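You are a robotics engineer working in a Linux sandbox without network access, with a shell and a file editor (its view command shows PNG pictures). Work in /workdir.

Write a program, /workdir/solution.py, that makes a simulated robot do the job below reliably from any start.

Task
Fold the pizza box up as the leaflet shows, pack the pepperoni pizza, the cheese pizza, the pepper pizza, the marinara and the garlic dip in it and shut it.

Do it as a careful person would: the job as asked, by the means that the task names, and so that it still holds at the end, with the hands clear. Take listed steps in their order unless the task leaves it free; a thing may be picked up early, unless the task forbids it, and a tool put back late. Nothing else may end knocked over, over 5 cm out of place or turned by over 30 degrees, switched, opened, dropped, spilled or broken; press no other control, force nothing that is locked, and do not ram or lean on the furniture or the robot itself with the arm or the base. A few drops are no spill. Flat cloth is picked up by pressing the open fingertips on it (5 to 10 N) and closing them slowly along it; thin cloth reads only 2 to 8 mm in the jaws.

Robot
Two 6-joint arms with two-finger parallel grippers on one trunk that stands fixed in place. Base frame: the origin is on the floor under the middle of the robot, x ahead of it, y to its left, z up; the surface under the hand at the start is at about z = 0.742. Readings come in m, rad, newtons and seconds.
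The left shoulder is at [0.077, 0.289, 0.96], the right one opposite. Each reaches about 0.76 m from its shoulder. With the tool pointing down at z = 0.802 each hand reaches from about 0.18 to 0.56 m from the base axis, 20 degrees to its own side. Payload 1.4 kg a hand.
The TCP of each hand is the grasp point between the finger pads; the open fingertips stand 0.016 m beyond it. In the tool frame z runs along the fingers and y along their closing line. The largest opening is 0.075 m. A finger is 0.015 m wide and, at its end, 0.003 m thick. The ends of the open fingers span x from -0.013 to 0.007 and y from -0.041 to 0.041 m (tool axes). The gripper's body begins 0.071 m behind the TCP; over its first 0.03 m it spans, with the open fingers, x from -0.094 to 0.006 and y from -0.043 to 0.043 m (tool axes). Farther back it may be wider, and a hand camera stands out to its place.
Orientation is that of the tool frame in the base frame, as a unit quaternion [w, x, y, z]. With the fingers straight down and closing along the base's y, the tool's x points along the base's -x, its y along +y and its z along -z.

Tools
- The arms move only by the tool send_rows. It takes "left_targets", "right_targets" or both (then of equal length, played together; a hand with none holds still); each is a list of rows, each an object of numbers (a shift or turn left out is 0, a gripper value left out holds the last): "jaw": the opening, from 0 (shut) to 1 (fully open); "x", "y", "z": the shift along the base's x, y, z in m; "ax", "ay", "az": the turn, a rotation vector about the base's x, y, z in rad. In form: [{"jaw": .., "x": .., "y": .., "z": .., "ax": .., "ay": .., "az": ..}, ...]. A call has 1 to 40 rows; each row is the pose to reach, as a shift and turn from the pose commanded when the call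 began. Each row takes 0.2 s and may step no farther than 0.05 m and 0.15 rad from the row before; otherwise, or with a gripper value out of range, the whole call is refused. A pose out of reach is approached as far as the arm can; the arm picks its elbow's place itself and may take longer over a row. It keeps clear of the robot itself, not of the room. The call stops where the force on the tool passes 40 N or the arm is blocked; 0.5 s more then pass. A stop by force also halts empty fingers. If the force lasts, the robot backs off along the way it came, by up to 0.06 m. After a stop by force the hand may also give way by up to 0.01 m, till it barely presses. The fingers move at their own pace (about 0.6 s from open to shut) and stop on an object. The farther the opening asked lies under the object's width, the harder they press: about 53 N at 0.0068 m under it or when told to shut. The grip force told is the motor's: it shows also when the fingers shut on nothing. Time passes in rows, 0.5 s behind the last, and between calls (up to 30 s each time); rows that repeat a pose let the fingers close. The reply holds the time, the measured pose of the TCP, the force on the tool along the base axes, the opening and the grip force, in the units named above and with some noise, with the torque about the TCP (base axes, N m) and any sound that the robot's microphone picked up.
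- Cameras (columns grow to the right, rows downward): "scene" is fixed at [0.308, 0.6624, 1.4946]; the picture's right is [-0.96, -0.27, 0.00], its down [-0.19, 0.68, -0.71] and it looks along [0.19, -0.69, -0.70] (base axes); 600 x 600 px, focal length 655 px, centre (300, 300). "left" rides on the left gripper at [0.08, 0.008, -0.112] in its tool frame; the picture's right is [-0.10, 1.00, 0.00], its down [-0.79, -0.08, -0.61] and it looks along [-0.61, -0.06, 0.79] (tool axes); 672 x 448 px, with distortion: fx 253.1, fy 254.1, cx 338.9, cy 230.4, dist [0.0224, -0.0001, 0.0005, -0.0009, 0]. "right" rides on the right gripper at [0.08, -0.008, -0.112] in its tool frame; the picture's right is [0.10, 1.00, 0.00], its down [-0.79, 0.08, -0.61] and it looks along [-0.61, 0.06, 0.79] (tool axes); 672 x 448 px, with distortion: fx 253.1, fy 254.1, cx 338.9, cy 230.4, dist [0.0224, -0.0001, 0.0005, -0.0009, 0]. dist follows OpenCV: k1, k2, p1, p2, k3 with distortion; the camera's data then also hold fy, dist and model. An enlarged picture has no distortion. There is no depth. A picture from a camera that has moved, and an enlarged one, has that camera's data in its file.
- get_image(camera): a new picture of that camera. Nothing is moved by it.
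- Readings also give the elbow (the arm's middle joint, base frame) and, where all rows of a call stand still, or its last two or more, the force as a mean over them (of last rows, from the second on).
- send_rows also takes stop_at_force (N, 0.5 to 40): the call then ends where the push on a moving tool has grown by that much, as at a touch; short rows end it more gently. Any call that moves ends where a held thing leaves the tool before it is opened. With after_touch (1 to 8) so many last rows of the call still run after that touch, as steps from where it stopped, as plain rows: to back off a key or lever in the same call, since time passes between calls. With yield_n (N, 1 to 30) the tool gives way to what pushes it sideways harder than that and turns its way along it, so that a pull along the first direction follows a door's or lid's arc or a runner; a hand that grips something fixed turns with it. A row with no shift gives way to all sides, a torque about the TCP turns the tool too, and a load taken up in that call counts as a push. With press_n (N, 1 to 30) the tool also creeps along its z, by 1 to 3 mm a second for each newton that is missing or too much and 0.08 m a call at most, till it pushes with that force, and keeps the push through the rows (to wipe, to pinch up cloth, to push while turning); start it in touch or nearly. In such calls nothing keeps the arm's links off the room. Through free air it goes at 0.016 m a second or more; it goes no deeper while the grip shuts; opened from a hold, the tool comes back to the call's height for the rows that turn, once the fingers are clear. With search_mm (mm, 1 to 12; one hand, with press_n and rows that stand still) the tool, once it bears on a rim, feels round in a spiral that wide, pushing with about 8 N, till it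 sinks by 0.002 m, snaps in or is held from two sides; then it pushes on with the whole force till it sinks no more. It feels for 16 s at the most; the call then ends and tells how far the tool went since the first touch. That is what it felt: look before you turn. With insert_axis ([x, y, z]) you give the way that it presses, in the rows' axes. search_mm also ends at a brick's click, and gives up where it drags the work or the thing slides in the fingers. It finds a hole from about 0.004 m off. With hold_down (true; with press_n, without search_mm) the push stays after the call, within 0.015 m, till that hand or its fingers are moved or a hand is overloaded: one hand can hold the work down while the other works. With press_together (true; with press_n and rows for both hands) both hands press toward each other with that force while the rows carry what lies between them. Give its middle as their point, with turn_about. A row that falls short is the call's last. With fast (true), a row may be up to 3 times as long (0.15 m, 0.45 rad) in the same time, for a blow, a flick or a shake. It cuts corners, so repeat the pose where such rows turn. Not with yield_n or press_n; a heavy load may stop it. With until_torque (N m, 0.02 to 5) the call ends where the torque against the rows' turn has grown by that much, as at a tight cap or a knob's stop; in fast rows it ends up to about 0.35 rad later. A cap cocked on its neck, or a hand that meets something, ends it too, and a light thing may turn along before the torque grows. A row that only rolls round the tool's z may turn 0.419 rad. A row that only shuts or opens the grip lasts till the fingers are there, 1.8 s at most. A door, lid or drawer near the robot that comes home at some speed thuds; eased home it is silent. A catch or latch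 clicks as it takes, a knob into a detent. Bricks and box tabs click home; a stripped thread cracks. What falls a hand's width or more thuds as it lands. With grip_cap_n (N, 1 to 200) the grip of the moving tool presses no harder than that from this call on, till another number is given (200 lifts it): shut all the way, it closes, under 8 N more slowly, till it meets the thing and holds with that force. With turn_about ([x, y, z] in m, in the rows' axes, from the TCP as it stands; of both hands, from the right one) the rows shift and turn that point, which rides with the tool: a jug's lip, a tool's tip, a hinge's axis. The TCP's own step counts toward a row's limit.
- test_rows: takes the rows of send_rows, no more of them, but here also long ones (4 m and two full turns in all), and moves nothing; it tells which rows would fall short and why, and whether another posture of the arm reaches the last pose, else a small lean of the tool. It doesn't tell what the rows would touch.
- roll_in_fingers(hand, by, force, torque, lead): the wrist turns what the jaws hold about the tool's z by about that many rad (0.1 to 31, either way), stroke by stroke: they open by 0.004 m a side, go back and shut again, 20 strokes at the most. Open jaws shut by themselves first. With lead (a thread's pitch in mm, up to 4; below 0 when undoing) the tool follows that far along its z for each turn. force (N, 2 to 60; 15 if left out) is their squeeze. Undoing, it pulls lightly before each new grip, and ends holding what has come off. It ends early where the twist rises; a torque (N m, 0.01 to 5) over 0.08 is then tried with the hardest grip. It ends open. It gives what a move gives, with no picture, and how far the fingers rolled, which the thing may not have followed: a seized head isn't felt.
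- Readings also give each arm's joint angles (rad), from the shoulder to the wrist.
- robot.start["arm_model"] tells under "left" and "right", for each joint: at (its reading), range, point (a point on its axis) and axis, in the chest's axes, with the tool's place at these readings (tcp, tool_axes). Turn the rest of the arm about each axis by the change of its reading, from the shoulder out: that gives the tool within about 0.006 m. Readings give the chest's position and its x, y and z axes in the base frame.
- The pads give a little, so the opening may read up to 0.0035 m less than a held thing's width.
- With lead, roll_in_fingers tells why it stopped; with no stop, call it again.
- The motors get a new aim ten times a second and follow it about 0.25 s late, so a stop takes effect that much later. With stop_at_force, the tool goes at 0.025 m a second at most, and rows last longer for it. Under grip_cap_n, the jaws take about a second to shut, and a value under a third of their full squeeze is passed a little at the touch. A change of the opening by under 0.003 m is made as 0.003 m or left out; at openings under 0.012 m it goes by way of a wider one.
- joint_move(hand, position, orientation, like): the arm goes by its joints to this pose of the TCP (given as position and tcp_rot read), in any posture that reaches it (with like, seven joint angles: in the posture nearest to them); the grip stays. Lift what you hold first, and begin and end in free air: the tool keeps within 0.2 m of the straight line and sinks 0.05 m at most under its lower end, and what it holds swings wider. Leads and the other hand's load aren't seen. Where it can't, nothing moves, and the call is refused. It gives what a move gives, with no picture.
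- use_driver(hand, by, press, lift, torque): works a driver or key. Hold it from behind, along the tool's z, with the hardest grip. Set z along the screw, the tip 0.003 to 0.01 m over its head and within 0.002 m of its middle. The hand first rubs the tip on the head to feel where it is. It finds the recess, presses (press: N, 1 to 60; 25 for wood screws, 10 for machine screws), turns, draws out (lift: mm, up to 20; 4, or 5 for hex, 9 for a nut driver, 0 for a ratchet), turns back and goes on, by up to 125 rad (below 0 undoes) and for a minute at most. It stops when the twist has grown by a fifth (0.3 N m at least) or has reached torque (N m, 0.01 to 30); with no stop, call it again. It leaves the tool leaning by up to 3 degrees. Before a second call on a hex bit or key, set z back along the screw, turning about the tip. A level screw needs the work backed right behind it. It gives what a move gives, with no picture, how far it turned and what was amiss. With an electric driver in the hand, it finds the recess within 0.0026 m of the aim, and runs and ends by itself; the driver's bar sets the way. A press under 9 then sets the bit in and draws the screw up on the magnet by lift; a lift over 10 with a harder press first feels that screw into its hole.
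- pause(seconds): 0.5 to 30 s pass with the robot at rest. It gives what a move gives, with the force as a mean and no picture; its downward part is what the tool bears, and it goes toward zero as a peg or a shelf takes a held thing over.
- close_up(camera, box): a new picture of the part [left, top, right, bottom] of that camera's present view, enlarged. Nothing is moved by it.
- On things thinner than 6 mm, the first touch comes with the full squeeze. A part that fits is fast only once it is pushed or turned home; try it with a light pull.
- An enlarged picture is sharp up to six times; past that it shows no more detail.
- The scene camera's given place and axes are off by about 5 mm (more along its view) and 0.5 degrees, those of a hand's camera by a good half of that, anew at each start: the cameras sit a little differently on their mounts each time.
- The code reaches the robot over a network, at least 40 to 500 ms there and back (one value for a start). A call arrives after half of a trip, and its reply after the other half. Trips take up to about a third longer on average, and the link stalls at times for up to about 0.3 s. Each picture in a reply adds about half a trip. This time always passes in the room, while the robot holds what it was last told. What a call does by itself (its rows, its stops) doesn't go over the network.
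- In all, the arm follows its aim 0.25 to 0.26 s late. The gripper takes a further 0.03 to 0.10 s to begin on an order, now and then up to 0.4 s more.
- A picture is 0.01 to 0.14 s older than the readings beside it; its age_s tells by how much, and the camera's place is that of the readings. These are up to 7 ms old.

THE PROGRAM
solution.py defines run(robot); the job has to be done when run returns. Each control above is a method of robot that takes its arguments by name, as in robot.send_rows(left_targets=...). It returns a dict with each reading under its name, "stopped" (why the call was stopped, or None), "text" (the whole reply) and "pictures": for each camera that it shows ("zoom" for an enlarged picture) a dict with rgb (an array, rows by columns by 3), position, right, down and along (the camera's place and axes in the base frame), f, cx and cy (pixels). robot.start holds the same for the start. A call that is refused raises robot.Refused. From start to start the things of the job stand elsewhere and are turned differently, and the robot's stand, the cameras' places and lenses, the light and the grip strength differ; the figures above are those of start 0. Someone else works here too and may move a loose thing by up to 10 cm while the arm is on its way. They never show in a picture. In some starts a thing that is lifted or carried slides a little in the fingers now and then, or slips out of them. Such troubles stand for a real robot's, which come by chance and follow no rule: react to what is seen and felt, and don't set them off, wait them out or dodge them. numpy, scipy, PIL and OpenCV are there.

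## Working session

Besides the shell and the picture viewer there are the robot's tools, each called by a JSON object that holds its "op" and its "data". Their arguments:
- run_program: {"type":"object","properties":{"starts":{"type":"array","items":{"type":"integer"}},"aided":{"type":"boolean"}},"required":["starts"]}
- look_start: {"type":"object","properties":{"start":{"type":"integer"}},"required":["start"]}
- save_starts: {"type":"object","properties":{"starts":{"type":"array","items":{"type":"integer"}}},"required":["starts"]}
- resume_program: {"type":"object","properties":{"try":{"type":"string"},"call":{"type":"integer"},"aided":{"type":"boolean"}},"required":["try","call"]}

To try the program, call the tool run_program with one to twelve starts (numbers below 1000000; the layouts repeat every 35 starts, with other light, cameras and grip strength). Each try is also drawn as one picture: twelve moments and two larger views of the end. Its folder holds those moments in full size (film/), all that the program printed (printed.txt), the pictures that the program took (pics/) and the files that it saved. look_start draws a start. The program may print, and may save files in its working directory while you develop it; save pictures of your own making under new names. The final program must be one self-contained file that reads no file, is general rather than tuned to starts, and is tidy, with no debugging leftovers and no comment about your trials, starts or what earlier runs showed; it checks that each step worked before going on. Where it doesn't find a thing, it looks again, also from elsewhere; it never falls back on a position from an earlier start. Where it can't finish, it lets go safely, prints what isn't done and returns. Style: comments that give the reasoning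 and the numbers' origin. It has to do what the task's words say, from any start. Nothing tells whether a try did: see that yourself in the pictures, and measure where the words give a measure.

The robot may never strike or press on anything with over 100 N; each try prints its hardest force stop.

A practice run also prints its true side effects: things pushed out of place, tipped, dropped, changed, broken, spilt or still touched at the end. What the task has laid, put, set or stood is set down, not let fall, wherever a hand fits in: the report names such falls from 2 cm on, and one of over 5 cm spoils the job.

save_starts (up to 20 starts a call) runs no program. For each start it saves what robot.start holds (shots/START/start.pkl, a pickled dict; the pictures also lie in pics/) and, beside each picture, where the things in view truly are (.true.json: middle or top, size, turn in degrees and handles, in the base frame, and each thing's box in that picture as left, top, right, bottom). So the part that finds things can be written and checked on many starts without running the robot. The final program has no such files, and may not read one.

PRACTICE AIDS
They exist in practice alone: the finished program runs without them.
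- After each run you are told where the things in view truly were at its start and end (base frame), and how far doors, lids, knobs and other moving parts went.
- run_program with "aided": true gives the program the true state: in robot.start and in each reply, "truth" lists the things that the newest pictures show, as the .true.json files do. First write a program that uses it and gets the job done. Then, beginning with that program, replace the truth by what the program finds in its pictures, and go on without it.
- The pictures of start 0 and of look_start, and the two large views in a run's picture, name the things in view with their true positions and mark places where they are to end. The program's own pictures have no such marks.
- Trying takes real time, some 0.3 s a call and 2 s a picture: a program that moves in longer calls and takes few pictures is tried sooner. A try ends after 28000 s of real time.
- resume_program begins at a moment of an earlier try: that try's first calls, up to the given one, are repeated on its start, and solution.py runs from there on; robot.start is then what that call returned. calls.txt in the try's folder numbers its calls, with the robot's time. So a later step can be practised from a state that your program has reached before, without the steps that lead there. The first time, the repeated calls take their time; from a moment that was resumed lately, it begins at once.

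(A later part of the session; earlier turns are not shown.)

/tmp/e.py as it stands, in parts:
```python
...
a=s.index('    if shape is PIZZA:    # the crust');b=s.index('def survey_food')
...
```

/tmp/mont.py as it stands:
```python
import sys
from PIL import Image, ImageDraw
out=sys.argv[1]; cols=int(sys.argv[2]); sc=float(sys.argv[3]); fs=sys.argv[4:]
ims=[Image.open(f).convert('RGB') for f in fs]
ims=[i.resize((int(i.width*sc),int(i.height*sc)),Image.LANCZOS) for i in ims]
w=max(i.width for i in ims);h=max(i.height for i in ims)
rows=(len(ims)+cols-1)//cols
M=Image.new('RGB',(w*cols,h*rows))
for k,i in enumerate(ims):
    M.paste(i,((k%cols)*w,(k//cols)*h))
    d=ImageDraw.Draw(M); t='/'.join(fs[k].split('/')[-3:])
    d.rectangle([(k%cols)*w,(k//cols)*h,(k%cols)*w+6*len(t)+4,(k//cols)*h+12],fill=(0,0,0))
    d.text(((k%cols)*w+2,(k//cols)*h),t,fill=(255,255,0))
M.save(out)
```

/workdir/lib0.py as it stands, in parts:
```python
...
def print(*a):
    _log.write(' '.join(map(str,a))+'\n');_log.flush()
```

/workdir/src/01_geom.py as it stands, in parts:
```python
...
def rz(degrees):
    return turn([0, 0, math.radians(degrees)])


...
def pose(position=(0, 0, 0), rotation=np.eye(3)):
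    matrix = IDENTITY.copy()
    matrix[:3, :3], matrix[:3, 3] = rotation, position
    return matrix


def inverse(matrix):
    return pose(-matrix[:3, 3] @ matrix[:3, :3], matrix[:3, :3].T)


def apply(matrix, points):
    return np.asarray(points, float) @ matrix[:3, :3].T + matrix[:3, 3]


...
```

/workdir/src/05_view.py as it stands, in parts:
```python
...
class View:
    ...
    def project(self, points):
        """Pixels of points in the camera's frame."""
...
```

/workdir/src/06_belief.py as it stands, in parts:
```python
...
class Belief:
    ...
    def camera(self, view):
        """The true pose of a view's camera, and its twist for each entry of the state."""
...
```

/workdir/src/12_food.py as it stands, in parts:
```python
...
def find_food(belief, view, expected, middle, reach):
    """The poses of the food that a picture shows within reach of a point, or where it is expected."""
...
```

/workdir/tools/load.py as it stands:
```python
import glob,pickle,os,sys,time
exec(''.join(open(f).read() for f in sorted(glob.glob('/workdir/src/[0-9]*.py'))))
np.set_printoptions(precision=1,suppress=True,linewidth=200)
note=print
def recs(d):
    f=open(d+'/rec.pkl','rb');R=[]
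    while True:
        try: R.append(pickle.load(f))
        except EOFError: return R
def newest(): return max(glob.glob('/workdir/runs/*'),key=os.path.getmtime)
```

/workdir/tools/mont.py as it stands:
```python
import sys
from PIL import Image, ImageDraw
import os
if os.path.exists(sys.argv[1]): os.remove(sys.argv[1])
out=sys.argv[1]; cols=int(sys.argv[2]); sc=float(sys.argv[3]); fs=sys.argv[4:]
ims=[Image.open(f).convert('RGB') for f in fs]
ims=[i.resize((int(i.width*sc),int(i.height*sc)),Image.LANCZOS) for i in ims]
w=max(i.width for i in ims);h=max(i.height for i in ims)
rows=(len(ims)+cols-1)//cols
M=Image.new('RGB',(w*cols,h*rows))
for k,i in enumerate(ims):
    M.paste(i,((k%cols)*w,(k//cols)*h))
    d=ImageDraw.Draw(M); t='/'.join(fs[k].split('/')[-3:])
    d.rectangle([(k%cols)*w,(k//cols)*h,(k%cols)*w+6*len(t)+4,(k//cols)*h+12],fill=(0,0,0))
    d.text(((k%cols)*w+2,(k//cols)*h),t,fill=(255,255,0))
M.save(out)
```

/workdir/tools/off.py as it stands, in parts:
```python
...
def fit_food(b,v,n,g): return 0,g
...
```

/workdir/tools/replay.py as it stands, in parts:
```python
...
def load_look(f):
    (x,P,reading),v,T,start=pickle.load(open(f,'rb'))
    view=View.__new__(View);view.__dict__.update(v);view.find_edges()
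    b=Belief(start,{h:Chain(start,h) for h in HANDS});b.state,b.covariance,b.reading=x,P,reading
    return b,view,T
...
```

{"op": "run_program", "data": {"starts": [0,7,12,14,18,19], "aided": true}}

```text
start 0: the program ran to its end; ended at 3017 s after 805 calls; force stops 0; side effects: none; picture: runs/076_start0/film.png
truly, at the start (base frame, m): pizza box middle [0.313, -0.191, 0.743], turned -96.0 degrees; pepperoni pizza middle [0.594, 0.025, 0.759], turned -93.0 degrees; pizza box inside top [0.315, -0.191, 0.745], turned -96.0 degrees; cheese pizza middle [0.521, 0.03, 0.759], turned -91.0 degrees; pepper pizza middle [0.447, 0.034, 0.759], turned -94.0 degrees; marinara middle [0.377, 0.079, 0.76], turned -94.0 degrees; garlic dip middle [0.372, -0.001, 0.76], turned -94.0 degrees; pizza box back wall middle [0.414, -0.201, 0.743], turned to -0.0 degrees (shut 90.0, open 0.0); pizza box right side middle [0.302, -0.306, 0.743], turned to 0.0 degrees (shut 90.0, open 0.0); pizza box front wall middle [0.213, -0.18, 0.743], turned to -0.0 degrees (shut 90.0, open 0.0); pizza box left side middle [0.325, -0.075, 0.743], turned to 0.0 degrees (shut 90.0, open 0.0); pizza box right back ear middle [0.402, -0.316, 0.743], turned to 0.0 degrees (shut 90.0, open 0.0); pizza box left back ear middle [0.425, -0.085, 0.743], turned to 0.0 degrees (shut 90.0, open 0.0); pizza box wall top middle [0.185, -0.177, 0.743], turned to -0.0 degrees (shut 90.0, open 0.0); pizza box right front ear middle [0.2, -0.296, 0.743], turned to -0.0 degrees (shut 90.0, open 0.0); pizza box lid middle [0.51, -0.211, 0.743], turned to 0.0 degrees (shut 90.0, open 0.0)
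truly, at the end (base frame, m): pizza box middle [0.372, -0.183, 0.743], turned -109.0 degrees; pepperoni pizza middle [0.416, -0.148, 0.754], turned -20.0 degrees; pizza box inside top [0.374, -0.183, 0.745], turned -109.0 degrees; cheese pizza middle [0.402, -0.196, 0.754], turned 164.0 degrees; pepper pizza middle [0.383, -0.24, 0.754], turned 162.0 degrees; marinara middle [0.39, 0.141, 0.76], turned -107.0 degrees; garlic dip middle [0.365, 0.065, 0.76], turned -107.0 degrees; pizza box left lid wing middle [0.549, -0.153, 0.839], turned to 92.0 degrees (shut 90.0, open 0.0); pizza box right side middle [0.342, -0.269, 0.768], turned to 90.2 degrees (shut 90.0, open 0.0); folded orange t-shirt middle [0.336, -0.489, 0.773], turned -97.0 degrees; pizza box right lid wing middle [0.492, -0.317, 0.839], turned to 87.6 degrees (shut 90.0, open 0.0); pizza box lid flap middle [0.575, -0.253, 0.89], turned to 64.9 degrees (shut 90.0, open 0.0); pizza box lid middle [0.53, -0.238, 0.823], turned to 0.0 degrees (shut 90.0, open 0.0); pizza box left back ear middle [0.464, -0.146, 0.768], turned to 87.0 degrees (shut 90.0, open 0.0); folded orange t-shirt middle [0.333, -0.499, 0.752], turned -100.0 degrees; pizza box right back ear middle [0.422, -0.268, 0.767], turned to 86.5 degrees (shut 90.0, open 0.0)
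truly, parts that move: pizza box back wall turns from 90 (shut) to 0 (open) degrees: -0 at the start, -1.3 to 87.9 on the way, 41.5 at the end; pizza box right side turns from 90 (shut) to 0 (open) degrees: 0 at the start, 0 to 151.4 on the way, 90.2 at the end; pizza box front wall turns from 90 (shut) to 0 (open) degrees: -0 at the start, -0.1 to 90.7 on the way, 89.4 at the end; pizza box left side turns from 90 (shut) to 0 (open) degrees: 0 at the start, 0 to 154.1 on the way, 89 at the end; pizza box right back ear turns from 90 (shut) to 0 (open) degrees: 0 at the start, -42 to 154.1 on the way, 86.5 at the end; pizza box left back ear turns from 90 (shut) to 0 (open) degrees: 0 at the start, -51.8 to 146 on the way, 87 at the end; pizza box wall top turns from 90 (shut) to 0 (open) degrees: -0 at the start, -0.1 to 89.9 on the way, 87.5 at the end; pizza box right front ear turns from 90 (shut) to 0 (open) degrees: -0 at the start, -41.5 to 139.9 on the way, 89.6 at the end
Trouble when trying to fold the left side up: the right hand has missed the card
Trouble when trying to raise the back wall and the lid: the right arm finds no way
Trouble when trying to pack the marinara: no arm can get at the marinara
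Trouble when trying to pack the marinara: no arm can get at the marinara
Trouble when trying to pack the marinara: no arm can get at the marinara
Trouble when trying to pack the marinara: no arm can get at the marinara
Trouble when trying to pack the marinara: no arm can get at the marinara

start 7: the program ran to its end; ended at 3407 s after 955 calls; force stops 1, the hardest at 40 N; side effects: pz pepper broken; picture: runs/076_start7/film.png
truly, at the start (base frame, m): pizza box middle [0.356, -0.136, 0.745], turned -105.0 degrees; pepperoni pizza middle [0.659, 0.075, 0.761], turned -93.0 degrees; pizza box inside top [0.358, -0.137, 0.747], turned -105.0 degrees; cheese pizza middle [0.586, 0.08, 0.761], turned -91.0 degrees; pepper pizza middle [0.512, 0.086, 0.761], turned -94.0 degrees; marinara middle [0.443, 0.131, 0.762], turned -94.0 degrees; garlic dip middle [0.437, 0.051, 0.762], turned -94.0 degrees; pizza box front wall middle [0.259, -0.109, 0.745], turned to -0.0 degrees (shut 90.0, open 0.0); pizza box wall top middle [0.232, -0.102, 0.745], turned to -0.0 degrees (shut 90.0, open 0.0); pizza box inner wall middle [0.206, -0.095, 0.745], turned to -0.0 degrees (shut 90.0, open 0.0); pizza box left front ear middle [0.289, 0.003, 0.745], turned to -0.0 degrees (shut 90.0, open 0.0); pizza box left side middle [0.387, -0.024, 0.745], turned to 0.0 degrees (shut 90.0, open 0.0); pizza box right front ear middle [0.227, -0.221, 0.745], turned to -0.0 degrees (shut 90.0, open 0.0); pizza box right side middle [0.325, -0.248, 0.745], turned to 0.0 degrees (shut 90.0, open 0.0); pizza box back wall middle [0.454, -0.163, 0.745], turned to -0.0 degrees (shut 90.0, open 0.0); pizza box left back ear middle [0.484, -0.051, 0.745], turned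 to 0.0 degrees (shut 90.0, open 0.0)
truly, at the end (base frame, m): pizza box middle [0.34, -0.131, 0.745], turned -70.0 degrees; pizza box inside top [0.341, -0.13, 0.747], turned -70.0 degrees; pizza box lid middle [0.347, -0.129, 0.792], turned to 94.7 degrees (shut 90.0, open 0.0); pizza box wall top middle [0.271, -0.156, 0.795], turned to 85.9 degrees (shut 90.0, open 0.0); pizza box inner wall middle [0.274, -0.155, 0.771], turned to 93.3 degrees (shut 90.0, open 0.0); pizza box lid flap middle [0.279, -0.153, 0.769], turned to 85.0 degrees (shut 90.0, open 0.0); pizza box left lid wing middle [0.314, -0.048, 0.773], turned to 91.0 degrees (shut 90.0, open 0.0); pizza box front wall middle [0.268, -0.157, 0.77], turned to 89.4 degrees (shut 90.0, open 0.0); pizza box left side middle [0.308, -0.045, 0.77], turned to 89.6 degrees (shut 90.0, open 0.0); folded orange t-shirt middle [0.363, -0.43, 0.775], turned -86.0 degrees; pizza box back wall middle [0.413, -0.104, 0.77], turned to 87.6 degrees (shut 90.0, open 0.0); pizza box left back ear middle [0.387, -0.045, 0.77], turned to 89.4 degrees (shut 90.0, open 0.0); pizza box right lid wing middle [0.375, -0.211, 0.773], turned to 88.5 degrees (shut 90.0, open 0.0); folded orange t-shirt middle [0.373, -0.431, 0.754], turned -92.0 degrees; pizza box right side middle [0.372, -0.217, 0.77], turned to 89.6 degrees (shut 90.0, open 0.0); prize tray middle [0.598, -0.439, 0.759], turned -95.0 degrees
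truly, parts that move: pizza box front wall turns from 90 (shut) to 0 (open) degrees: -0 at the start, -5.2 to 90.6 on the way, 89.4 at the end; pizza box wall top turns from 90 (shut) to 0 (open) degrees: -0 at the start, -0.4 to 88.5 on the way, 85.9 at the end; pizza box inner wall turns from 90 (shut) to 0 (open) degrees: -0 at the start, -0 to 154.9 on the way, 93.3 at the end; pizza box left front ear turns from 90 (shut) to 0 (open) degrees: -0 at the start, -47.4 to 140.4 on the way, 89.6 at the end; pizza box left side turns from 90 (shut) to 0 (open) degrees: 0 at the start, 0 to 152.9 on the way, 89.6 at the end; pizza box right front ear turns from 90 (shut) to 0 (open) degrees: -0 at the start, -20.2 to 140.1 on the way, 89.6 at the end; pizza box right side turns from 90 (shut) to 0 (open) degrees: 0 at the start, 0 to 145 on the way, 89.6 at the end; pizza box back wall turns from 90 (shut) to 0 (open) degrees: -0 at the start, -2.1 to 90.5 on the way, 87.6 at the end
Trouble when trying to fold the right side up: stopped in row 3 (right hand): the force on the tool passed its limit at 40 N (the readings are from after the stop); the commanded pose is now the measured one

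start 12: the program ran to its end; ended at 153 s after 55 calls; force stops 0; side effects: none; picture: runs/076_start12/film.png
truly, at the start (base frame, m): pizza box middle [0.35, -0.038, 0.739], turned -97.0 degrees; pepperoni pizza middle [0.585, 0.218, 0.755], turned -84.0 degrees; pizza box inside top [0.351, -0.038, 0.74], turned -97.0 degrees; cheese pizza middle [0.511, 0.211, 0.755], turned -82.0 degrees; pepper pizza middle [0.437, 0.204, 0.755], turned -85.0 degrees; marinara middle [0.362, 0.237, 0.756], turned -85.0 degrees; garlic dip middle [0.369, 0.157, 0.756], turned -85.0 degrees; pizza box front wall middle [0.249, -0.025, 0.739], turned to -0.0 degrees (shut 90.0, open 0.0); pizza box wall top middle [0.221, -0.022, 0.739], turned to -0.0 degrees (shut 90.0, open 0.0); pizza box inner wall middle [0.194, -0.018, 0.739], turned to -0.0 degrees (shut 90.0, open 0.0); pizza box right front ear middle [0.234, -0.14, 0.739], turned to -0.0 degrees (shut 90.0, open 0.0); wooden serving board middle [0.47, 0.207, 0.741], turned -85.0 degrees; pizza box right side middle [0.336, -0.153, 0.739], turned to 0.0 degrees (shut 90.0, open 0.0); orange t-shirt middle [0.35, 0.442, 0.764], its own corners (two of the hem, then the upper outer ends) [[0.378, 0.389, 0.743], [0.329, 0.41, 0.739], [0.383, 0.454, 0.739], [0.205, 0.426, 0.745]], the middle of its top edge [0.308, 0.478, 0.739], 20% lying open; pizza box left front ear middle [0.262, 0.09, 0.739], turned to -0.0 degrees (shut 90.0, open 0.0); pizza box left side middle [0.364, 0.078, 0.739], turned to 0.0 degrees (shut 90.0, open 0.0)
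truly, at the end (base frame, m): pizza box middle [0.35, -0.038, 0.739], turned -97.0 degrees; pepperoni pizza middle [0.585, 0.218, 0.755], turned -84.0 degrees; pizza box inside top [0.351, -0.038, 0.74], turned -97.0 degrees; cheese pizza middle [0.511, 0.211, 0.755], turned -82.0 degrees; pepper pizza middle [0.437, 0.204, 0.755], turned -85.0 degrees; marinara middle [0.362, 0.237, 0.756], turned -85.0 degrees; garlic dip middle [0.369, 0.157, 0.756], turned -85.0 degrees; pizza box lid middle [0.545, -0.062, 0.739], turned to 0.0 degrees (shut 90.0, open 0.0); pizza box lid flap middle [0.636, -0.073, 0.739], turned to 0.0 degrees (shut 90.0, open 0.0); pizza box right lid wing middle [0.536, -0.167, 0.739], turned to 0.0 degrees (shut 90.0, open 0.0); pizza box back wall middle [0.45, -0.05, 0.739], turned to -0.0 degrees (shut 90.0, open 0.0); pizza box left lid wing middle [0.561, 0.043, 0.739], turned to 0.0 degrees (shut 90.0, open 0.0); orange t-shirt middle [0.35, 0.442, 0.764], its own corners (two of the hem, then the upper outer ends) [[0.378, 0.389, 0.743], [0.329, 0.41, 0.739], [0.383, 0.454, 0.739], [0.205, 0.426, 0.745]], the middle of its top edge [0.308, 0.478, 0.739], 20% lying open; pizza box right back ear middle [0.436, -0.165, 0.739], turned to 0.0 degrees (shut 90.0, open 0.0); pizza box left back ear middle [0.464, 0.065, 0.739], turned to 0.0 degrees (shut 90.0, open 0.0); prize tray middle [0.614, -0.296, 0.752], turned -85.0 degrees
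truly, parts that move: pizza box front wall turns from 90 (shut) to 0 (open) degrees: -0 at the start, -0 to -0 on the way, -0 at the end; pizza box wall top turns from 90 (shut) to 0 (open) degrees: -0 at the start, -0 to -0 on the way, -0 at the end; pizza box inner wall turns from 90 (shut) to 0 (open) degrees: -0 at the start, -0 to -0 on the way, -0 at the end; pizza box right front ear turns from 90 (shut) to 0 (open) degrees: -0 at the start, -0 to -0 on the way, -0 at the end; pizza box right side turns from 90 (shut) to 0 (open) degrees: 0 at the start, 0 to 0 on the way, 0 at the end; pizza box left front ear turns from 90 (shut) to 0 (open) degrees: -0 at the start, -0 to -0 on the way, -0 at the end; pizza box left side turns from 90 (shut) to 0 (open) degrees: 0 at the start, 0 to 0 on the way, 0 at the end; pizza box right back ear turns from 90 (shut) to 0 (open) degrees: 0 at the start, 0 to 0 on the way, 0 at the end

start 14: the program ran to its end; ended at 2378 s after 569 calls; force stops 0; side effects: none; picture: runs/076_start14/film.png
truly, at the start (base frame, m): pizza box middle [0.374, -0.145, 0.749], turned -76.0 degrees; pepperoni pizza middle [0.571, 0.135, 0.764], turned -86.0 degrees; pizza box inside top [0.376, -0.145, 0.75], turned -76.0 degrees; cheese pizza middle [0.497, 0.131, 0.764], turned -85.0 degrees; pepper pizza middle [0.423, 0.128, 0.764], turned -88.0 degrees; marinara middle [0.349, 0.164, 0.766], turned -87.0 degrees; garlic dip middle [0.353, 0.084, 0.766], turned -87.0 degrees; pizza box left front ear middle [0.247, -0.057, 0.749], turned to -0.0 degrees (shut 90.0, open 0.0); pizza box left side middle [0.347, -0.032, 0.749], turned to 0.0 degrees (shut 90.0, open 0.0); orange t-shirt middle [0.348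, 0.369, 0.774], its own corners (two of the hem, then the upper outer ends) [[0.373, 0.315, 0.753], [0.325, 0.339, 0.749], [0.381, 0.38, 0.748], [0.202, 0.361, 0.754]], the middle of its top edge [0.308, 0.407, 0.749], 20% lying open; pizza box front wall middle [0.276, -0.17, 0.749], turned to -0.0 degrees (shut 90.0, open 0.0); pizza box wall top middle [0.249, -0.176, 0.749], turned to -0.0 degrees (shut 90.0, open 0.0); pizza box inner wall middle [0.222, -0.183, 0.749], turned to 0.0 degrees (shut 90.0, open 0.0); wooden serving board middle [0.456, 0.129, 0.751], turned -87.0 degrees; pizza box left back ear middle [0.445, -0.009, 0.749], turned to 0.0 degrees (shut 90.0, open 0.0); pizza box back wall middle [0.473, -0.121, 0.749], turned to -0.0 degrees (shut 90.0, open 0.0)
truly, at the end (base frame, m): pizza box middle [0.266, -0.178, 0.749], turned -77.0 degrees; pepperoni pizza middle [0.571, 0.138, 0.764], turned -86.0 degrees; pizza box inside top [0.268, -0.178, 0.75], turned -77.0 degrees; cheese pizza middle [0.497, 0.134, 0.764], turned -84.0 degrees; pepper pizza middle [0.423, 0.129, 0.764], turned -87.0 degrees; marinara middle [0.349, 0.165, 0.766], turned -87.0 degrees; garlic dip middle [0.354, 0.085, 0.766], turned -87.0 degrees; orange t-shirt middle [0.348, 0.369, 0.774], its own corners (two of the hem, then the upper outer ends) [[0.373, 0.315, 0.753], [0.325, 0.339, 0.749], [0.381, 0.38, 0.748], [0.202, 0.361, 0.754]], the middle of its top edge [0.308, 0.407, 0.749], 20% lying open; pizza box left back ear middle [0.323, -0.099, 0.773], turned to 90.2 degrees (shut 90.0, open 0.0); pizza box right back ear middle [0.354, -0.224, 0.773], turned to 86.8 degrees (shut 90.0, open 0.0); pizza box back wall middle [0.365, -0.155, 0.749], turned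 to -0.0 degrees (shut 90.0, open 0.0); pizza box lid middle [0.458, -0.134, 0.749], turned to 0.0 degrees (shut 90.0, open 0.0); pizza box left lid wing middle [0.442, -0.049, 0.767], turned to 91.6 degrees (shut 90.0, open 0.0); pizza box right lid wing middle [0.481, -0.218, 0.767], turned to 88.0 degrees (shut 90.0, open 0.0); pizza box left side middle [0.245, -0.089, 0.773], turned to 89.2 degrees (shut 90.0, open 0.0); pizza box right side middle [0.287, -0.268, 0.773], turned to 89.7 degrees (shut 90.0, open 0.0)
truly, parts that move: pizza box left front ear turns from 90 (shut) to 0 (open) degrees: -0 at the start, -48.5 to 137.4 on the way, 89.6 at the end; pizza box left side turns from 90 (shut) to 0 (open) degrees: 0 at the start, 0 to 153.2 on the way, 89.2 at the end; pizza box front wall turns from 90 (shut) to 0 (open) degrees: -0 at the start, -0.1 to 90.7 on the way, 89.4 at the end; pizza box wall top turns from 90 (shut) to 0 (open) degrees: -0 at the start, -0 to 89.3 on the way, 87.6 at the end; pizza box inner wall turns from 90 (shut) to 0 (open) degrees: 0 at the start, 0 to 154.9 on the way, 91.5 at the end; pizza box left back ear turns from 90 (shut) to 0 (open) degrees: 0 at the start, -48.9 to 151.9 on the way, 90.2 at the end; pizza box back wall turns from 90 (shut) to 0 (open) degrees: -0 at the start, -1.3 to 0.2 on the way, -0 at the end; pizza box right front ear turns from 90 (shut) to 0 (open) degrees: -0 at the start, -34.1 to 139.8 on the way, 89.6 at the end

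start 18: the program ran to its end; ended at 3475 s after 894 calls; force stops 0; side effects: none; picture: runs/076_start18/film.png
truly, at the start (base frame, m): pizza box middle [0.407, -0.207, 0.745], turned -93.0 degrees; pepperoni pizza middle [0.594, 0.042, 0.761], turned -90.0 degrees; pizza box inside top [0.408, -0.207, 0.747], turned -93.0 degrees; cheese pizza middle [0.52, 0.042, 0.761], turned -88.0 degrees; pepper pizza middle [0.446, 0.043, 0.761], turned -91.0 degrees; marinara middle [0.374, 0.083, 0.762], turned -90.0 degrees; garlic dip middle [0.374, 0.003, 0.762], turned -90.0 degrees; pizza box front wall middle [0.306, -0.202, 0.745], turned to -0.0 degrees (shut 90.0, open 0.0); pizza box wall top middle [0.278, -0.2, 0.745], turned to -0.0 degrees (shut 90.0, open 0.0); pizza box inner wall middle [0.25, -0.199, 0.745], turned to 0.0 degrees (shut 90.0, open 0.0); pizza box right front ear middle [0.298, -0.317, 0.745], turned to -0.0 degrees (shut 90.0, open 0.0); pizza box left front ear middle [0.311, -0.086, 0.745], turned to -0.0 degrees (shut 90.0, open 0.0); pizza box right side middle [0.4, -0.323, 0.745], turned to 0.0 degrees (shut 90.0, open 0.0); pizza box left side middle [0.413, -0.091, 0.745], turned to 0.0 degrees (shut 90.0, open 0.0); pizza box back wall middle [0.508, -0.213, 0.745], turned to -0.0 degrees (shut 90.0, open 0.0); orange t-shirt middle [0.384, 0.288, 0.77], its own corners (two of the hem, then the upper outer ends) [[0.406, 0.233, 0.749], [0.36, 0.259, 0.745], [0.417, 0.297, 0.745], [0.238, 0.288, 0.751]], the middle of its top edge [0.346, 0.328, 0.745], 20% lying open
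truly, at the end (base frame, m): pizza box middle [0.345, -0.204, 0.745], turned -68.0 degrees; pizza box inside top [0.346, -0.203, 0.747], turned -68.0 degrees; pizza box lid middle [0.351, -0.201, 0.792], turned to 94.4 degrees (shut 90.0, open 0.0); pizza box wall top middle [0.277, -0.231, 0.795], turned to 86.4 degrees (shut 90.0, open 0.0); pizza box left lid wing middle [0.317, -0.122, 0.773], turned to 91.2 degrees (shut 90.0, open 0.0); pizza box left side middle [0.311, -0.119, 0.77], turned to 89.6 degrees (shut 90.0, open 0.0); pizza box lid flap middle [0.284, -0.228, 0.769], turned to 85.3 degrees (shut 90.0, open 0.0); pizza box inner wall middle [0.28, -0.23, 0.771], turned to 92.7 degrees (shut 90.0, open 0.0); pizza box front wall middle [0.274, -0.233, 0.77], turned to 89.4 degrees (shut 90.0, open 0.0); pizza box left back ear middle [0.389, -0.117, 0.77], turned to 89.4 degrees (shut 90.0, open 0.0); pizza box back wall middle [0.417, -0.175, 0.77], turned to 87.5 degrees (shut 90.0, open 0.0); pizza box right side middle [0.379, -0.289, 0.77], turned to 89.6 degrees (shut 90.0, open 0.0); pizza box right lid wing middle [0.382, -0.284, 0.773], turned to 87.8 degrees (shut 90.0, open 0.0); folded orange t-shirt middle [0.347, -0.488, 0.775], turned -93.0 degrees; folded orange t-shirt middle [0.346, -0.497, 0.754], turned -94.0 degrees; prize tray middle [0.57, -0.473, 0.759], turned -90.0 degrees
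truly, parts that move: pizza box front wall turns from 90 (shut) to 0 (open) degrees: -0 at the start, -0.2 to 90.7 on the way, 89.4 at the end; pizza box wall top turns from 90 (shut) to 0 (open) degrees: -0 at the start, -0.2 to 88.6 on the way, 86.4 at the end; pizza box inner wall turns from 90 (shut) to 0 (open) degrees: 0 at the start, 0 to 154.9 on the way, 92.7 at the end; pizza box right front ear turns from 90 (shut) to 0 (open) degrees: -0 at the start, -18.7 to 140.2 on the way, 89.6 at the end; pizza box left front ear turns from 90 (shut) to 0 (open) degrees: -0 at the start, -43.6 to 137 on the way, 89.6 at the end; pizza box right side turns from 90 (shut) to 0 (open) degrees: 0 at the start, 0 to 144.4 on the way, 89.6 at the end; pizza box left side turns from 90 (shut) to 0 (open) degrees: 0 at the start, 0 to 151.9 on the way, 89.6 at the end; pizza box back wall turns from 90 (shut) to 0 (open) degrees: -0 at the start, -1.3 to 90.5 on the way, 87.5 at the end
Trouble when trying to pack the pepperoni pizza: no arm can get at the pepperoni pizza
Trouble when trying to pack the pepperoni pizza: no arm can get at the pepperoni pizza

start 19: the program ran to its end; ended at 3040 s after 860 calls; force stops 0; side effects: none; picture: runs/076_start19/film.png
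truly, at the start (base frame, m): pizza box middle [0.456, -0.032, 0.743], turned -84.0 degrees; pepperoni pizza middle [0.563, 0.23, 0.759], turned -88.0 degrees; pizza box inside top [0.457, -0.032, 0.745], turned -84.0 degrees; cheese pizza middle [0.489, 0.229, 0.759], turned -86.0 degrees; pepper pizza middle [0.415, 0.227, 0.759], turned -89.0 degrees; marinara middle [0.342, 0.266, 0.76], turned -89.0 degrees; garlic dip middle [0.344, 0.186, 0.76], turned -89.0 degrees; pizza box inner wall middle [0.3, -0.048, 0.743], turned to 0.0 degrees (shut 90.0, open 0.0); pizza box wall top middle [0.327, -0.045, 0.743], turned to -0.0 degrees (shut 90.0, open 0.0); pizza box front wall middle [0.355, -0.043, 0.743], turned to -0.0 degrees (shut 90.0, open 0.0); pizza box right front ear middle [0.366, -0.158, 0.743], turned to -0.0 degrees (shut 90.0, open 0.0); pizza box left front ear middle [0.342, 0.073, 0.743], turned to -0.0 degrees (shut 90.0, open 0.0); pizza box right side middle [0.468, -0.148, 0.743], turned to 0.0 degrees (shut 90.0, open 0.0); pizza box left side middle [0.444, 0.083, 0.743], turned to 0.0 degrees (shut 90.0, open 0.0); folded orange t-shirt middle [0.378, -0.294, 0.773], turned -87.0 degrees; wooden serving board middle [0.448, 0.228, 0.746], turned -89.0 degrees
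truly, at the end (base frame, m): pizza box middle [0.346, -0.037, 0.743], turned -86.0 degrees; pizza box inside top [0.348, -0.037, 0.745], turned -86.0 degrees; pizza box lid middle [0.353, -0.037, 0.79], turned to 94.3 degrees (shut 90.0, open 0.0); pizza box wall top middle [0.273, -0.043, 0.792], turned to 84.6 degrees (shut 90.0, open 0.0); pizza box back wall middle [0.424, -0.032, 0.768], turned to 87.5 degrees (shut 90.0, open 0.0); folded orange t-shirt middle [0.367, -0.302, 0.773], turned -91.0 degrees; pizza box left lid wing middle [0.345, 0.049, 0.771], turned to 91.0 degrees (shut 90.0, open 0.0); pizza box lid flap middle [0.281, -0.042, 0.767], turned to 85.4 degrees (shut 90.0, open 0.0); pizza box right lid wing middle [0.358, -0.125, 0.771], turned to 88.0 degrees (shut 90.0, open 0.0); pizza box inner wall middle [0.277, -0.043, 0.769], turned to 94.5 degrees (shut 90.0, open 0.0); pizza box left back ear middle [0.415, 0.032, 0.768], turned to 89.4 degrees (shut 90.0, open 0.0); pizza box right side middle [0.353, -0.128, 0.768], turned to 90.6 degrees (shut 90.0, open 0.0); pizza box front wall middle [0.27, -0.043, 0.768], turned to 89.4 degrees (shut 90.0, open 0.0); pizza box left side middle [0.34, 0.054, 0.768], turned to 89.6 degrees (shut 90.0, open 0.0); folded orange t-shirt middle [0.368, -0.312, 0.752], turned -92.0 degrees; pizza box right front ear middle [0.278, -0.105, 0.767], turned to 89.6 degrees (shut 90.0, open 0.0)
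truly, parts that move: pizza box inner wall turns from 90 (shut) to 0 (open) degrees: 0 at the start, 0 to 155 on the way, 94.5 at the end; pizza box wall top turns from 90 (shut) to 0 (open) degrees: -0 at the start, -0.4 to 87 on the way, 84.6 at the end; pizza box front wall turns from 90 (shut) to 0 (open) degrees: -0 at the start, -0.1 to 90.7 on the way, 89.4 at the end; pizza box right front ear turns from 90 (shut) to 0 (open) degrees: -0 at the start, -15.9 to 141 on the way, 89.6 at the end; pizza box left front ear turns from 90 (shut) to 0 (open) degrees: -0 at the start, -49.2 to 136.5 on the way, 89.6 at the end; pizza box right side turns from 90 (shut) to 0 (open) degrees: 0 at the start, 0 to 143.4 on the way, 90.6 at the end; pizza box left side turns from 90 (shut) to 0 (open) degrees: 0 at the start, 0 to 153.5 on the way, 89.6 at the end; pizza box back wall turns from 90 (shut) to 0 (open) degrees: -0 at the start, -1.4 to 90.5 on the way, 87.5 at the end
```

```bash
cd /workdir; cat tools/lg; for s in 12 14; do echo == $s; tail -22 runs/076_start$s/log.txt | cut -c1-170; done
```

```text
#!/bin/bash
# lg dir from to : the log between two marks, without the routine lines
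awk -v a="MARK $2 " -v b="MARK $3 " 'index($0,b){exit} f{print} index($0,a){f=1}' /workdir/runs/$1/log.txt | grep -v "^out of" | grep -v "${V:-XXX}" | sed -e 's/  */ /g' -e 's/\[ /[/g' | cut -c1-${W:-170}
== 12
  food 54r pepper1.01
  food 55s cheese1.07d(-1 4 3) garlic1.00d(-2 7 4) marinar1.12 pepper0.94
Traceback (most recent call last):
  File "solution.py", line 2423, in run
    try: f(robot)
         ~^^^^^^^
  File "solution.py", line 2461, in run
    def run(robot): play(robot)
                    ~~~~^^^^^^^
  File "solution.py", line 2436, in play
    if not saved: survey(cell);mark(cell,'0')
                  ~~~~~~^^^^^^
  File "solution.py", line 2287, in survey
    survey_food(cell)
    ~~~~~~~~~~~^^^^^^
  File "solution.py", line 2100, in survey_food
    look_for(cell, name)
    ~~~~~~~~^^^^^^^^^^^^
  File "solution.py", line 2093, in look_for
    raise Trouble(f"the {name} isn't to be found")
<run_path>.Trouble: the pepperoni pizza isn't to be found

== 14
  look 550_right q=0.84 E lid=-19(0) lf=74(92) rf=81(88) 
JOB fold the lid's front flap #3 -> 1
chose right 0.5 prise_path (lip 27 0 0 0 2) None
  look 552_right q=0.34/0.60back,lf,lid E lid=-10(0) lip=4?(40) lf=74?(92) rf=81?(88) T lip=40
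#560 lifted r tip [258.1  -0.4   4. ] err [-14.6  -0.4 -12.1] rot [-1.   3.2  0.6] F [ 4.8  1.9 22.3] gap 46.2/0 T lip=76 box=(264 -179 749 y13 t0)
#565 lifted r tip [259.   -0.4   4.1] err [-13.8  -0.4 -12.1] rot [-1.2  2.7  0.7] F [ 5.3  0.7 22.5] gap 45.0/0 T lip=80 box=(266 -178 749 y13 t0)
  look 569_right q=0.85 E lid=-17(0) lf=75(92) rf=82(88) 
JOB fold the lid's front flap #4 -> -7
Traceback (most recent call last):
  File "solution.py", line 2423, in run
    try: f(robot)
         ~^^^^^^^
  File "solution.py", line 2461, in run
    def run(robot): play(robot)
                    ~~~~^^^^^^^
  File "solution.py", line 2438, in play
    insist(cell,job);mark(cell,str(i+1))
    ~~~~~~^^^^^^^^^^
  File "solution.py", line 2337, in insist
    raise Trouble("five attempts have failed")
<run_path>.Trouble: five attempts have failed
```

```bash
cd /workdir && cat > tools/sm <<'E'
#!/bin/bash
# sm run : one line per start with the jobs' results
for d in /workdir/runs/$1_start*; do echo -n "${d##*start}: "; grep -E "^JOB|^TROUBLE|Error|^Trouble" $d/log.txt | sed -E 's/^JOB .* #0 -> /| /; s/^JOB .* -> //; s/^TROUBLE.*/T/' | tr '\n' ' '; echo; done
E
chmod +x tools/sm; tools/sm 076
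```

```text
0: | 12 T 17 91 | 18 90 | 82 | 55 85 | 76 92 | 44 87 | 1 | 21 90 | 22 87 | 68 T | 22 42 | 5 | 3 | 6 T | -inf T -inf T -inf T -inf T -inf 
12: 
14: | 91 | 17 89 | 83 | 67 84 | 63 88 | 91 | 1 | 22 89 | 23 88 | 14 16 -16 1 -7 
18: | 19 90 | 19 85 | 81 | 56 85 | 75 92 | 44 87 | 1 | 22 90 | 22 87 | 67 | 42 | 7 | 1 T | -inf T -inf 6 | 7 | 6 | 179 
19: | 19 91 | 18 85 | 83 | 47 85 | 75 91 | 91 | 1 | 22 90 | 20 87 | 14 7 74 | 42 | 7 | 5 | 13 | 3 | 7 | 180 
7: | 0 11 91 T | 1 18 86 | 45 85 | 46 85 | 75 91 | 44 87 | 1 | 20 91 | 21 88 | 17 68 | 42 | 2 | 4 | 5 | 7 | 7 | 180 
```

```bash
cd /workdir && grep food runs/076_start12/log.txt | head -8 | cut -c1-150; python3 tools/mont.py v/m.png 2 0.8 runs/076_start12/food_02[1357].jpg
```

```text
  food 21l garlic1.00 marinar1.00 pepper1.00
  food 23l garlic1.12d(-1 4 3) marinar1.12 pepper1.11
  food 25l cheese0.97d(0 4 2) garlic1.12d(-1 5 3) marinar0.87 pepper1.11d(-1 4 4)
  food 27l garlic1.12d(-1 4 3) marinar1.12 pepper1.12d(-2 4 3)
  food 29l cheese1.12d(-0 4 4) garlic1.12d(1 4 4) pepper1.12d(-0 4 4)
  food 31l cheese0.97d(-2 6 3)
  food 32s cheese1.04d(-1 6 3) garlic1.12d(-1 9 4) marinar1.12 pepper1.09d(-1 5 3)
  food 34l garlic1.07 marinar1.12
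```

View /workdir/v/m.png

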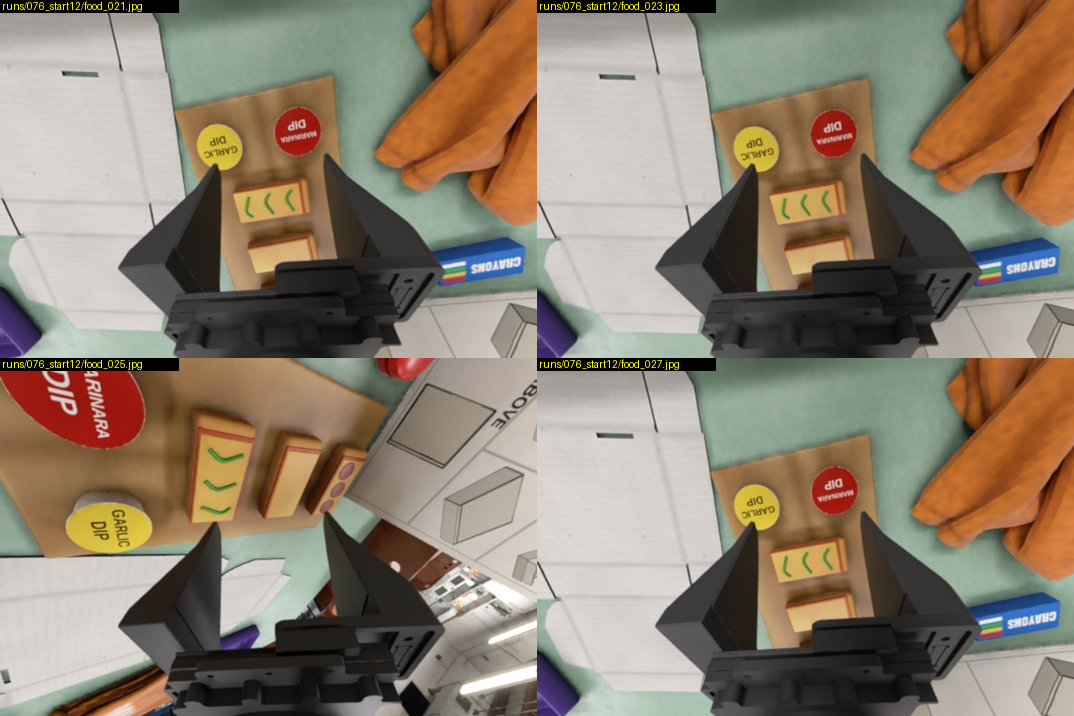

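```bash
cd /workdir && python3 tools/mont.py v/m.png 3 0.62 runs/076_start12/food_0{29,31,32}.jpg; O=40,40,0 python3 tools/food.py -v 'runs/076_start12/food_0[23]*pkl' | grep -E "pepperoni"; cat tools/replay.py | head -20
```

```text
# replay.py glob... : refits saved looks with the present code; the prior's creases are put at the truth +- noise with -t
exec(open('/workdir/tools/load.py').read())
import sys,glob,time
def _sh(n): return {'left':'L','right':'R'}.get(n,''.join(w[0] for w in n.split()) if ' ' in n else n)
Q=[]
def tell_fit(self,view): Q.append(f'{self.share:.2f}'+','.join(map(_sh,self.doubted)))
def load_look(f):
    (x,P,reading),v,T,start=pickle.load(open(f,'rb'))
    view=View.__new__(View);view.__dict__.update(v);view.find_edges()
    b=Belief(start,{h:Chain(start,h) for h in HANDS});b.state,b.covariance,b.reading=x,P,reading
    return b,view,T
def overlay(b,view):
    im=view.rgb[...,::-1].copy();l=b.outline(view,np.arange(len(EDGE_POINT)),b.robot_solids(view.camera))
    for p,s in zip(l.pixels,b.support(view,l)): cv2.circle(im,(int(p[0]*8),int(p[1]*8)),7,(255,0,0) if s>.5 else (0,0,255),-1,cv2.LINE_AA,3)
    return im
if __name__=='__main__':
  for f in sys.argv[1:]:
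    b,view,T=load_look(f);Q.clear();t=time.time();ok=b.see_box(view)
    print(f[-13:-4],'/'.join(Q),ok,f'{time.time()-t:.1f}s',' '.join(f"{_sh(k)}={b[k]:.0f}{'?'*(k in b.vague())}({T[k]['now']:.0f})" for k in CREASES if k in T and (abs(b[k]-T[k]['now'])>3 or k in b.vague())))
    cv2.imwrite('/workdir/v/re_'+f[-13:-4].strip('_')+'.jpg',overlay(b,view))Traceback (most recent call last):
  File "/workdir/tools/food.py", line 37, in <module>
    print('due',len(G),'ok',len(ok),'scores',np.round(np.sort([r[3] for r in ok])[[0,2,5,10,30]]*100),'false',np.round(np.sort([r[3] for r in R if r[5] is not None and np.abs(r[5][:3]).max()>12])[::-1][:8]*100),'second',np.round(np.sort([r[4] for r in R])[::-1][:4]*100),'rms',np.sqrt(np.mean([r[5][:3]**2 for r in ok],0)))
                                                      ~~~~~~~~~~~~~~~~~~~~~~~~~~~^^^^^^^^^^^^^^^
IndexError: index 30 is out of bounds for axis 0 with size 16
```

View /workdir/v/m.png

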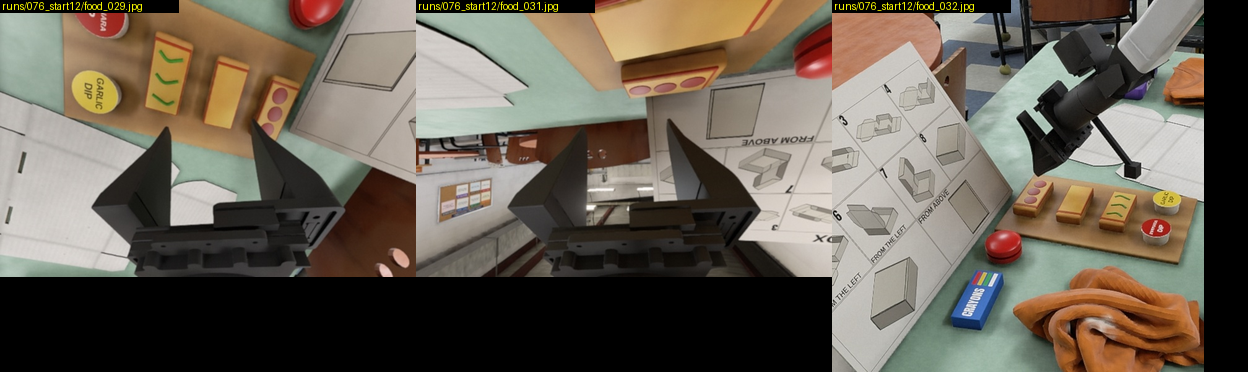

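```bash
cd /workdir && cat > /tmp/f.py <<'E'
import os;os.environ["OPENBLAS_NUM_THREADS"]="1"
exec(open('/workdir/tools/replay.py').read().split("if __name__")[0])
np.set_printoptions(precision=1,suppress=True)
F={}
def tell_food(n,fits): F[n]=fits
_n=named
def named(*a):
    r=_n(*a);F['n']=r;red,g,bl=a[2];c=a[1];gr=np.log((c[:,1]+10)/(c[:,0]+10)*(red+10)/(g+10));F['d']=(a[2].round(),round(np.mean(gr<-.1),2),round(np.mean(gr>.1),2));return r
N=os.environ.get('N','pepperoni pizza')
for f in sys.argv[1:]:
    b,v,T=load_look(f)
    if N not in T: continue
    c=np.array(T[N]['centre'])*1000-(0,0,9);find_food(b,v,{},c,150)
    fits=[(round(s,2),(p[:3,3]-c).round()) for s,p in F[N] if np.linalg.norm(p[:3,3]-c)<40];F['n']=F['d']=None
    s,p=fit_food(b,v,N,pose(c+(0,4,3),rz(T[N]['yaw'])));print(f[-18:],*fits,'| %.2f'%s,(p[:3,3]-c).round(),F['n'],F['d'])
E
python3 /tmp/f.py runs/076_start12/food_0{25,29,32}*pkl runs/076_start12/food_0[45]*scene*pkl | sed 's/np.float64//g;s/array//g'
```

```text
/food_025_left.pkl (np.float32(0.69), ([-3., 16.,  2.])) | 0.82 [-4.  6.  4.] pepperoni pizza (([168., 129.,  85.], dtype=float32), (0.51), (0.0))
/food_029_left.pkl ((0.88), ([-4., 13.,  7.])) | 0.80 [-2.  4.  6.] pepperoni pizza (([175., 135.,  80.], dtype=float32), (0.59), (0.0))
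food_032_scene.pkl (np.float32(0.76), ([-0., 15., -2.])) | 0.80 [-2.  6.  3.] pepperoni pizza (([181., 151., 110.], dtype=float32), (0.45), (0.0))
food_046_scene.pkl (0, ([-2., 16.,  0.])) | 0.00 [0. 4. 3.] None None
food_055_scene.pkl (np.float32(0.77), ([-2., 17., -0.])) | 0.82 [-2.  5.  2.] pepperoni pizza (([196., 163., 113.], dtype=float32), (0.52), (0.0))
```

```bash
cd /workdir && cat > /tmp/g.py <<'E'
import os;os.environ["OPENBLAS_NUM_THREADS"]="1"
exec(open('/workdir/tools/replay.py').read().split("if __name__")[0])
N='pepperoni pizza';ims=[]
for st in(0,7,18,19):
    best=[]
    for l in open(f'runs/076_start{st}/log.txt'):
        m=re.match(r'  food (\d+)([lr]).*pepperon?(1\.\d\d)',l)
        if m: best.append((float(m[3]),int(m[1])))
    best=sorted(best)[-3:];R=[]
    for _,k in best:
        b,v,T=load_look(glob.glob(f'runs/076_start{st}/food_{k:03}_*.pkl')[0])
        c=np.array(T[N]['centre'])*1000-(0,0,9);s,p=fit_food(b,v,N,pose(c+(0,2,1),rz(T[N]['yaw'])));cam=b.camera(v)[0]
        g=np.stack([*np.meshgrid(np.arange(-50,50,.25),np.arange(-25,25,.25)),np.full((200,400),16.5)],-1)
        im=cv2.remap(v.rgb,v.project(apply(inverse(cam)@p,g)).astype(np.float32),None,cv2.INTER_CUBIC)[...,::-1].copy()
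        for x in range(-40,41,10): cv2.line(im,(200+4*x,96),(200+4*x,104),(255,0,0))
        for y in (-20,-10,10,20): cv2.line(im,(212,100+4*y),(220,100+4*y),(255,0,0))
        R.append((np.linalg.norm(cam[:3,3]-c),im))
    ims.append(min(R,key=lambda r:r[0])[1])
cv2.imwrite('v/m.png',np.vstack([np.hstack(ims[:2]),np.hstack(ims[2:])]))
E
python3 /tmp/g.py
```

```text
(no output)
```

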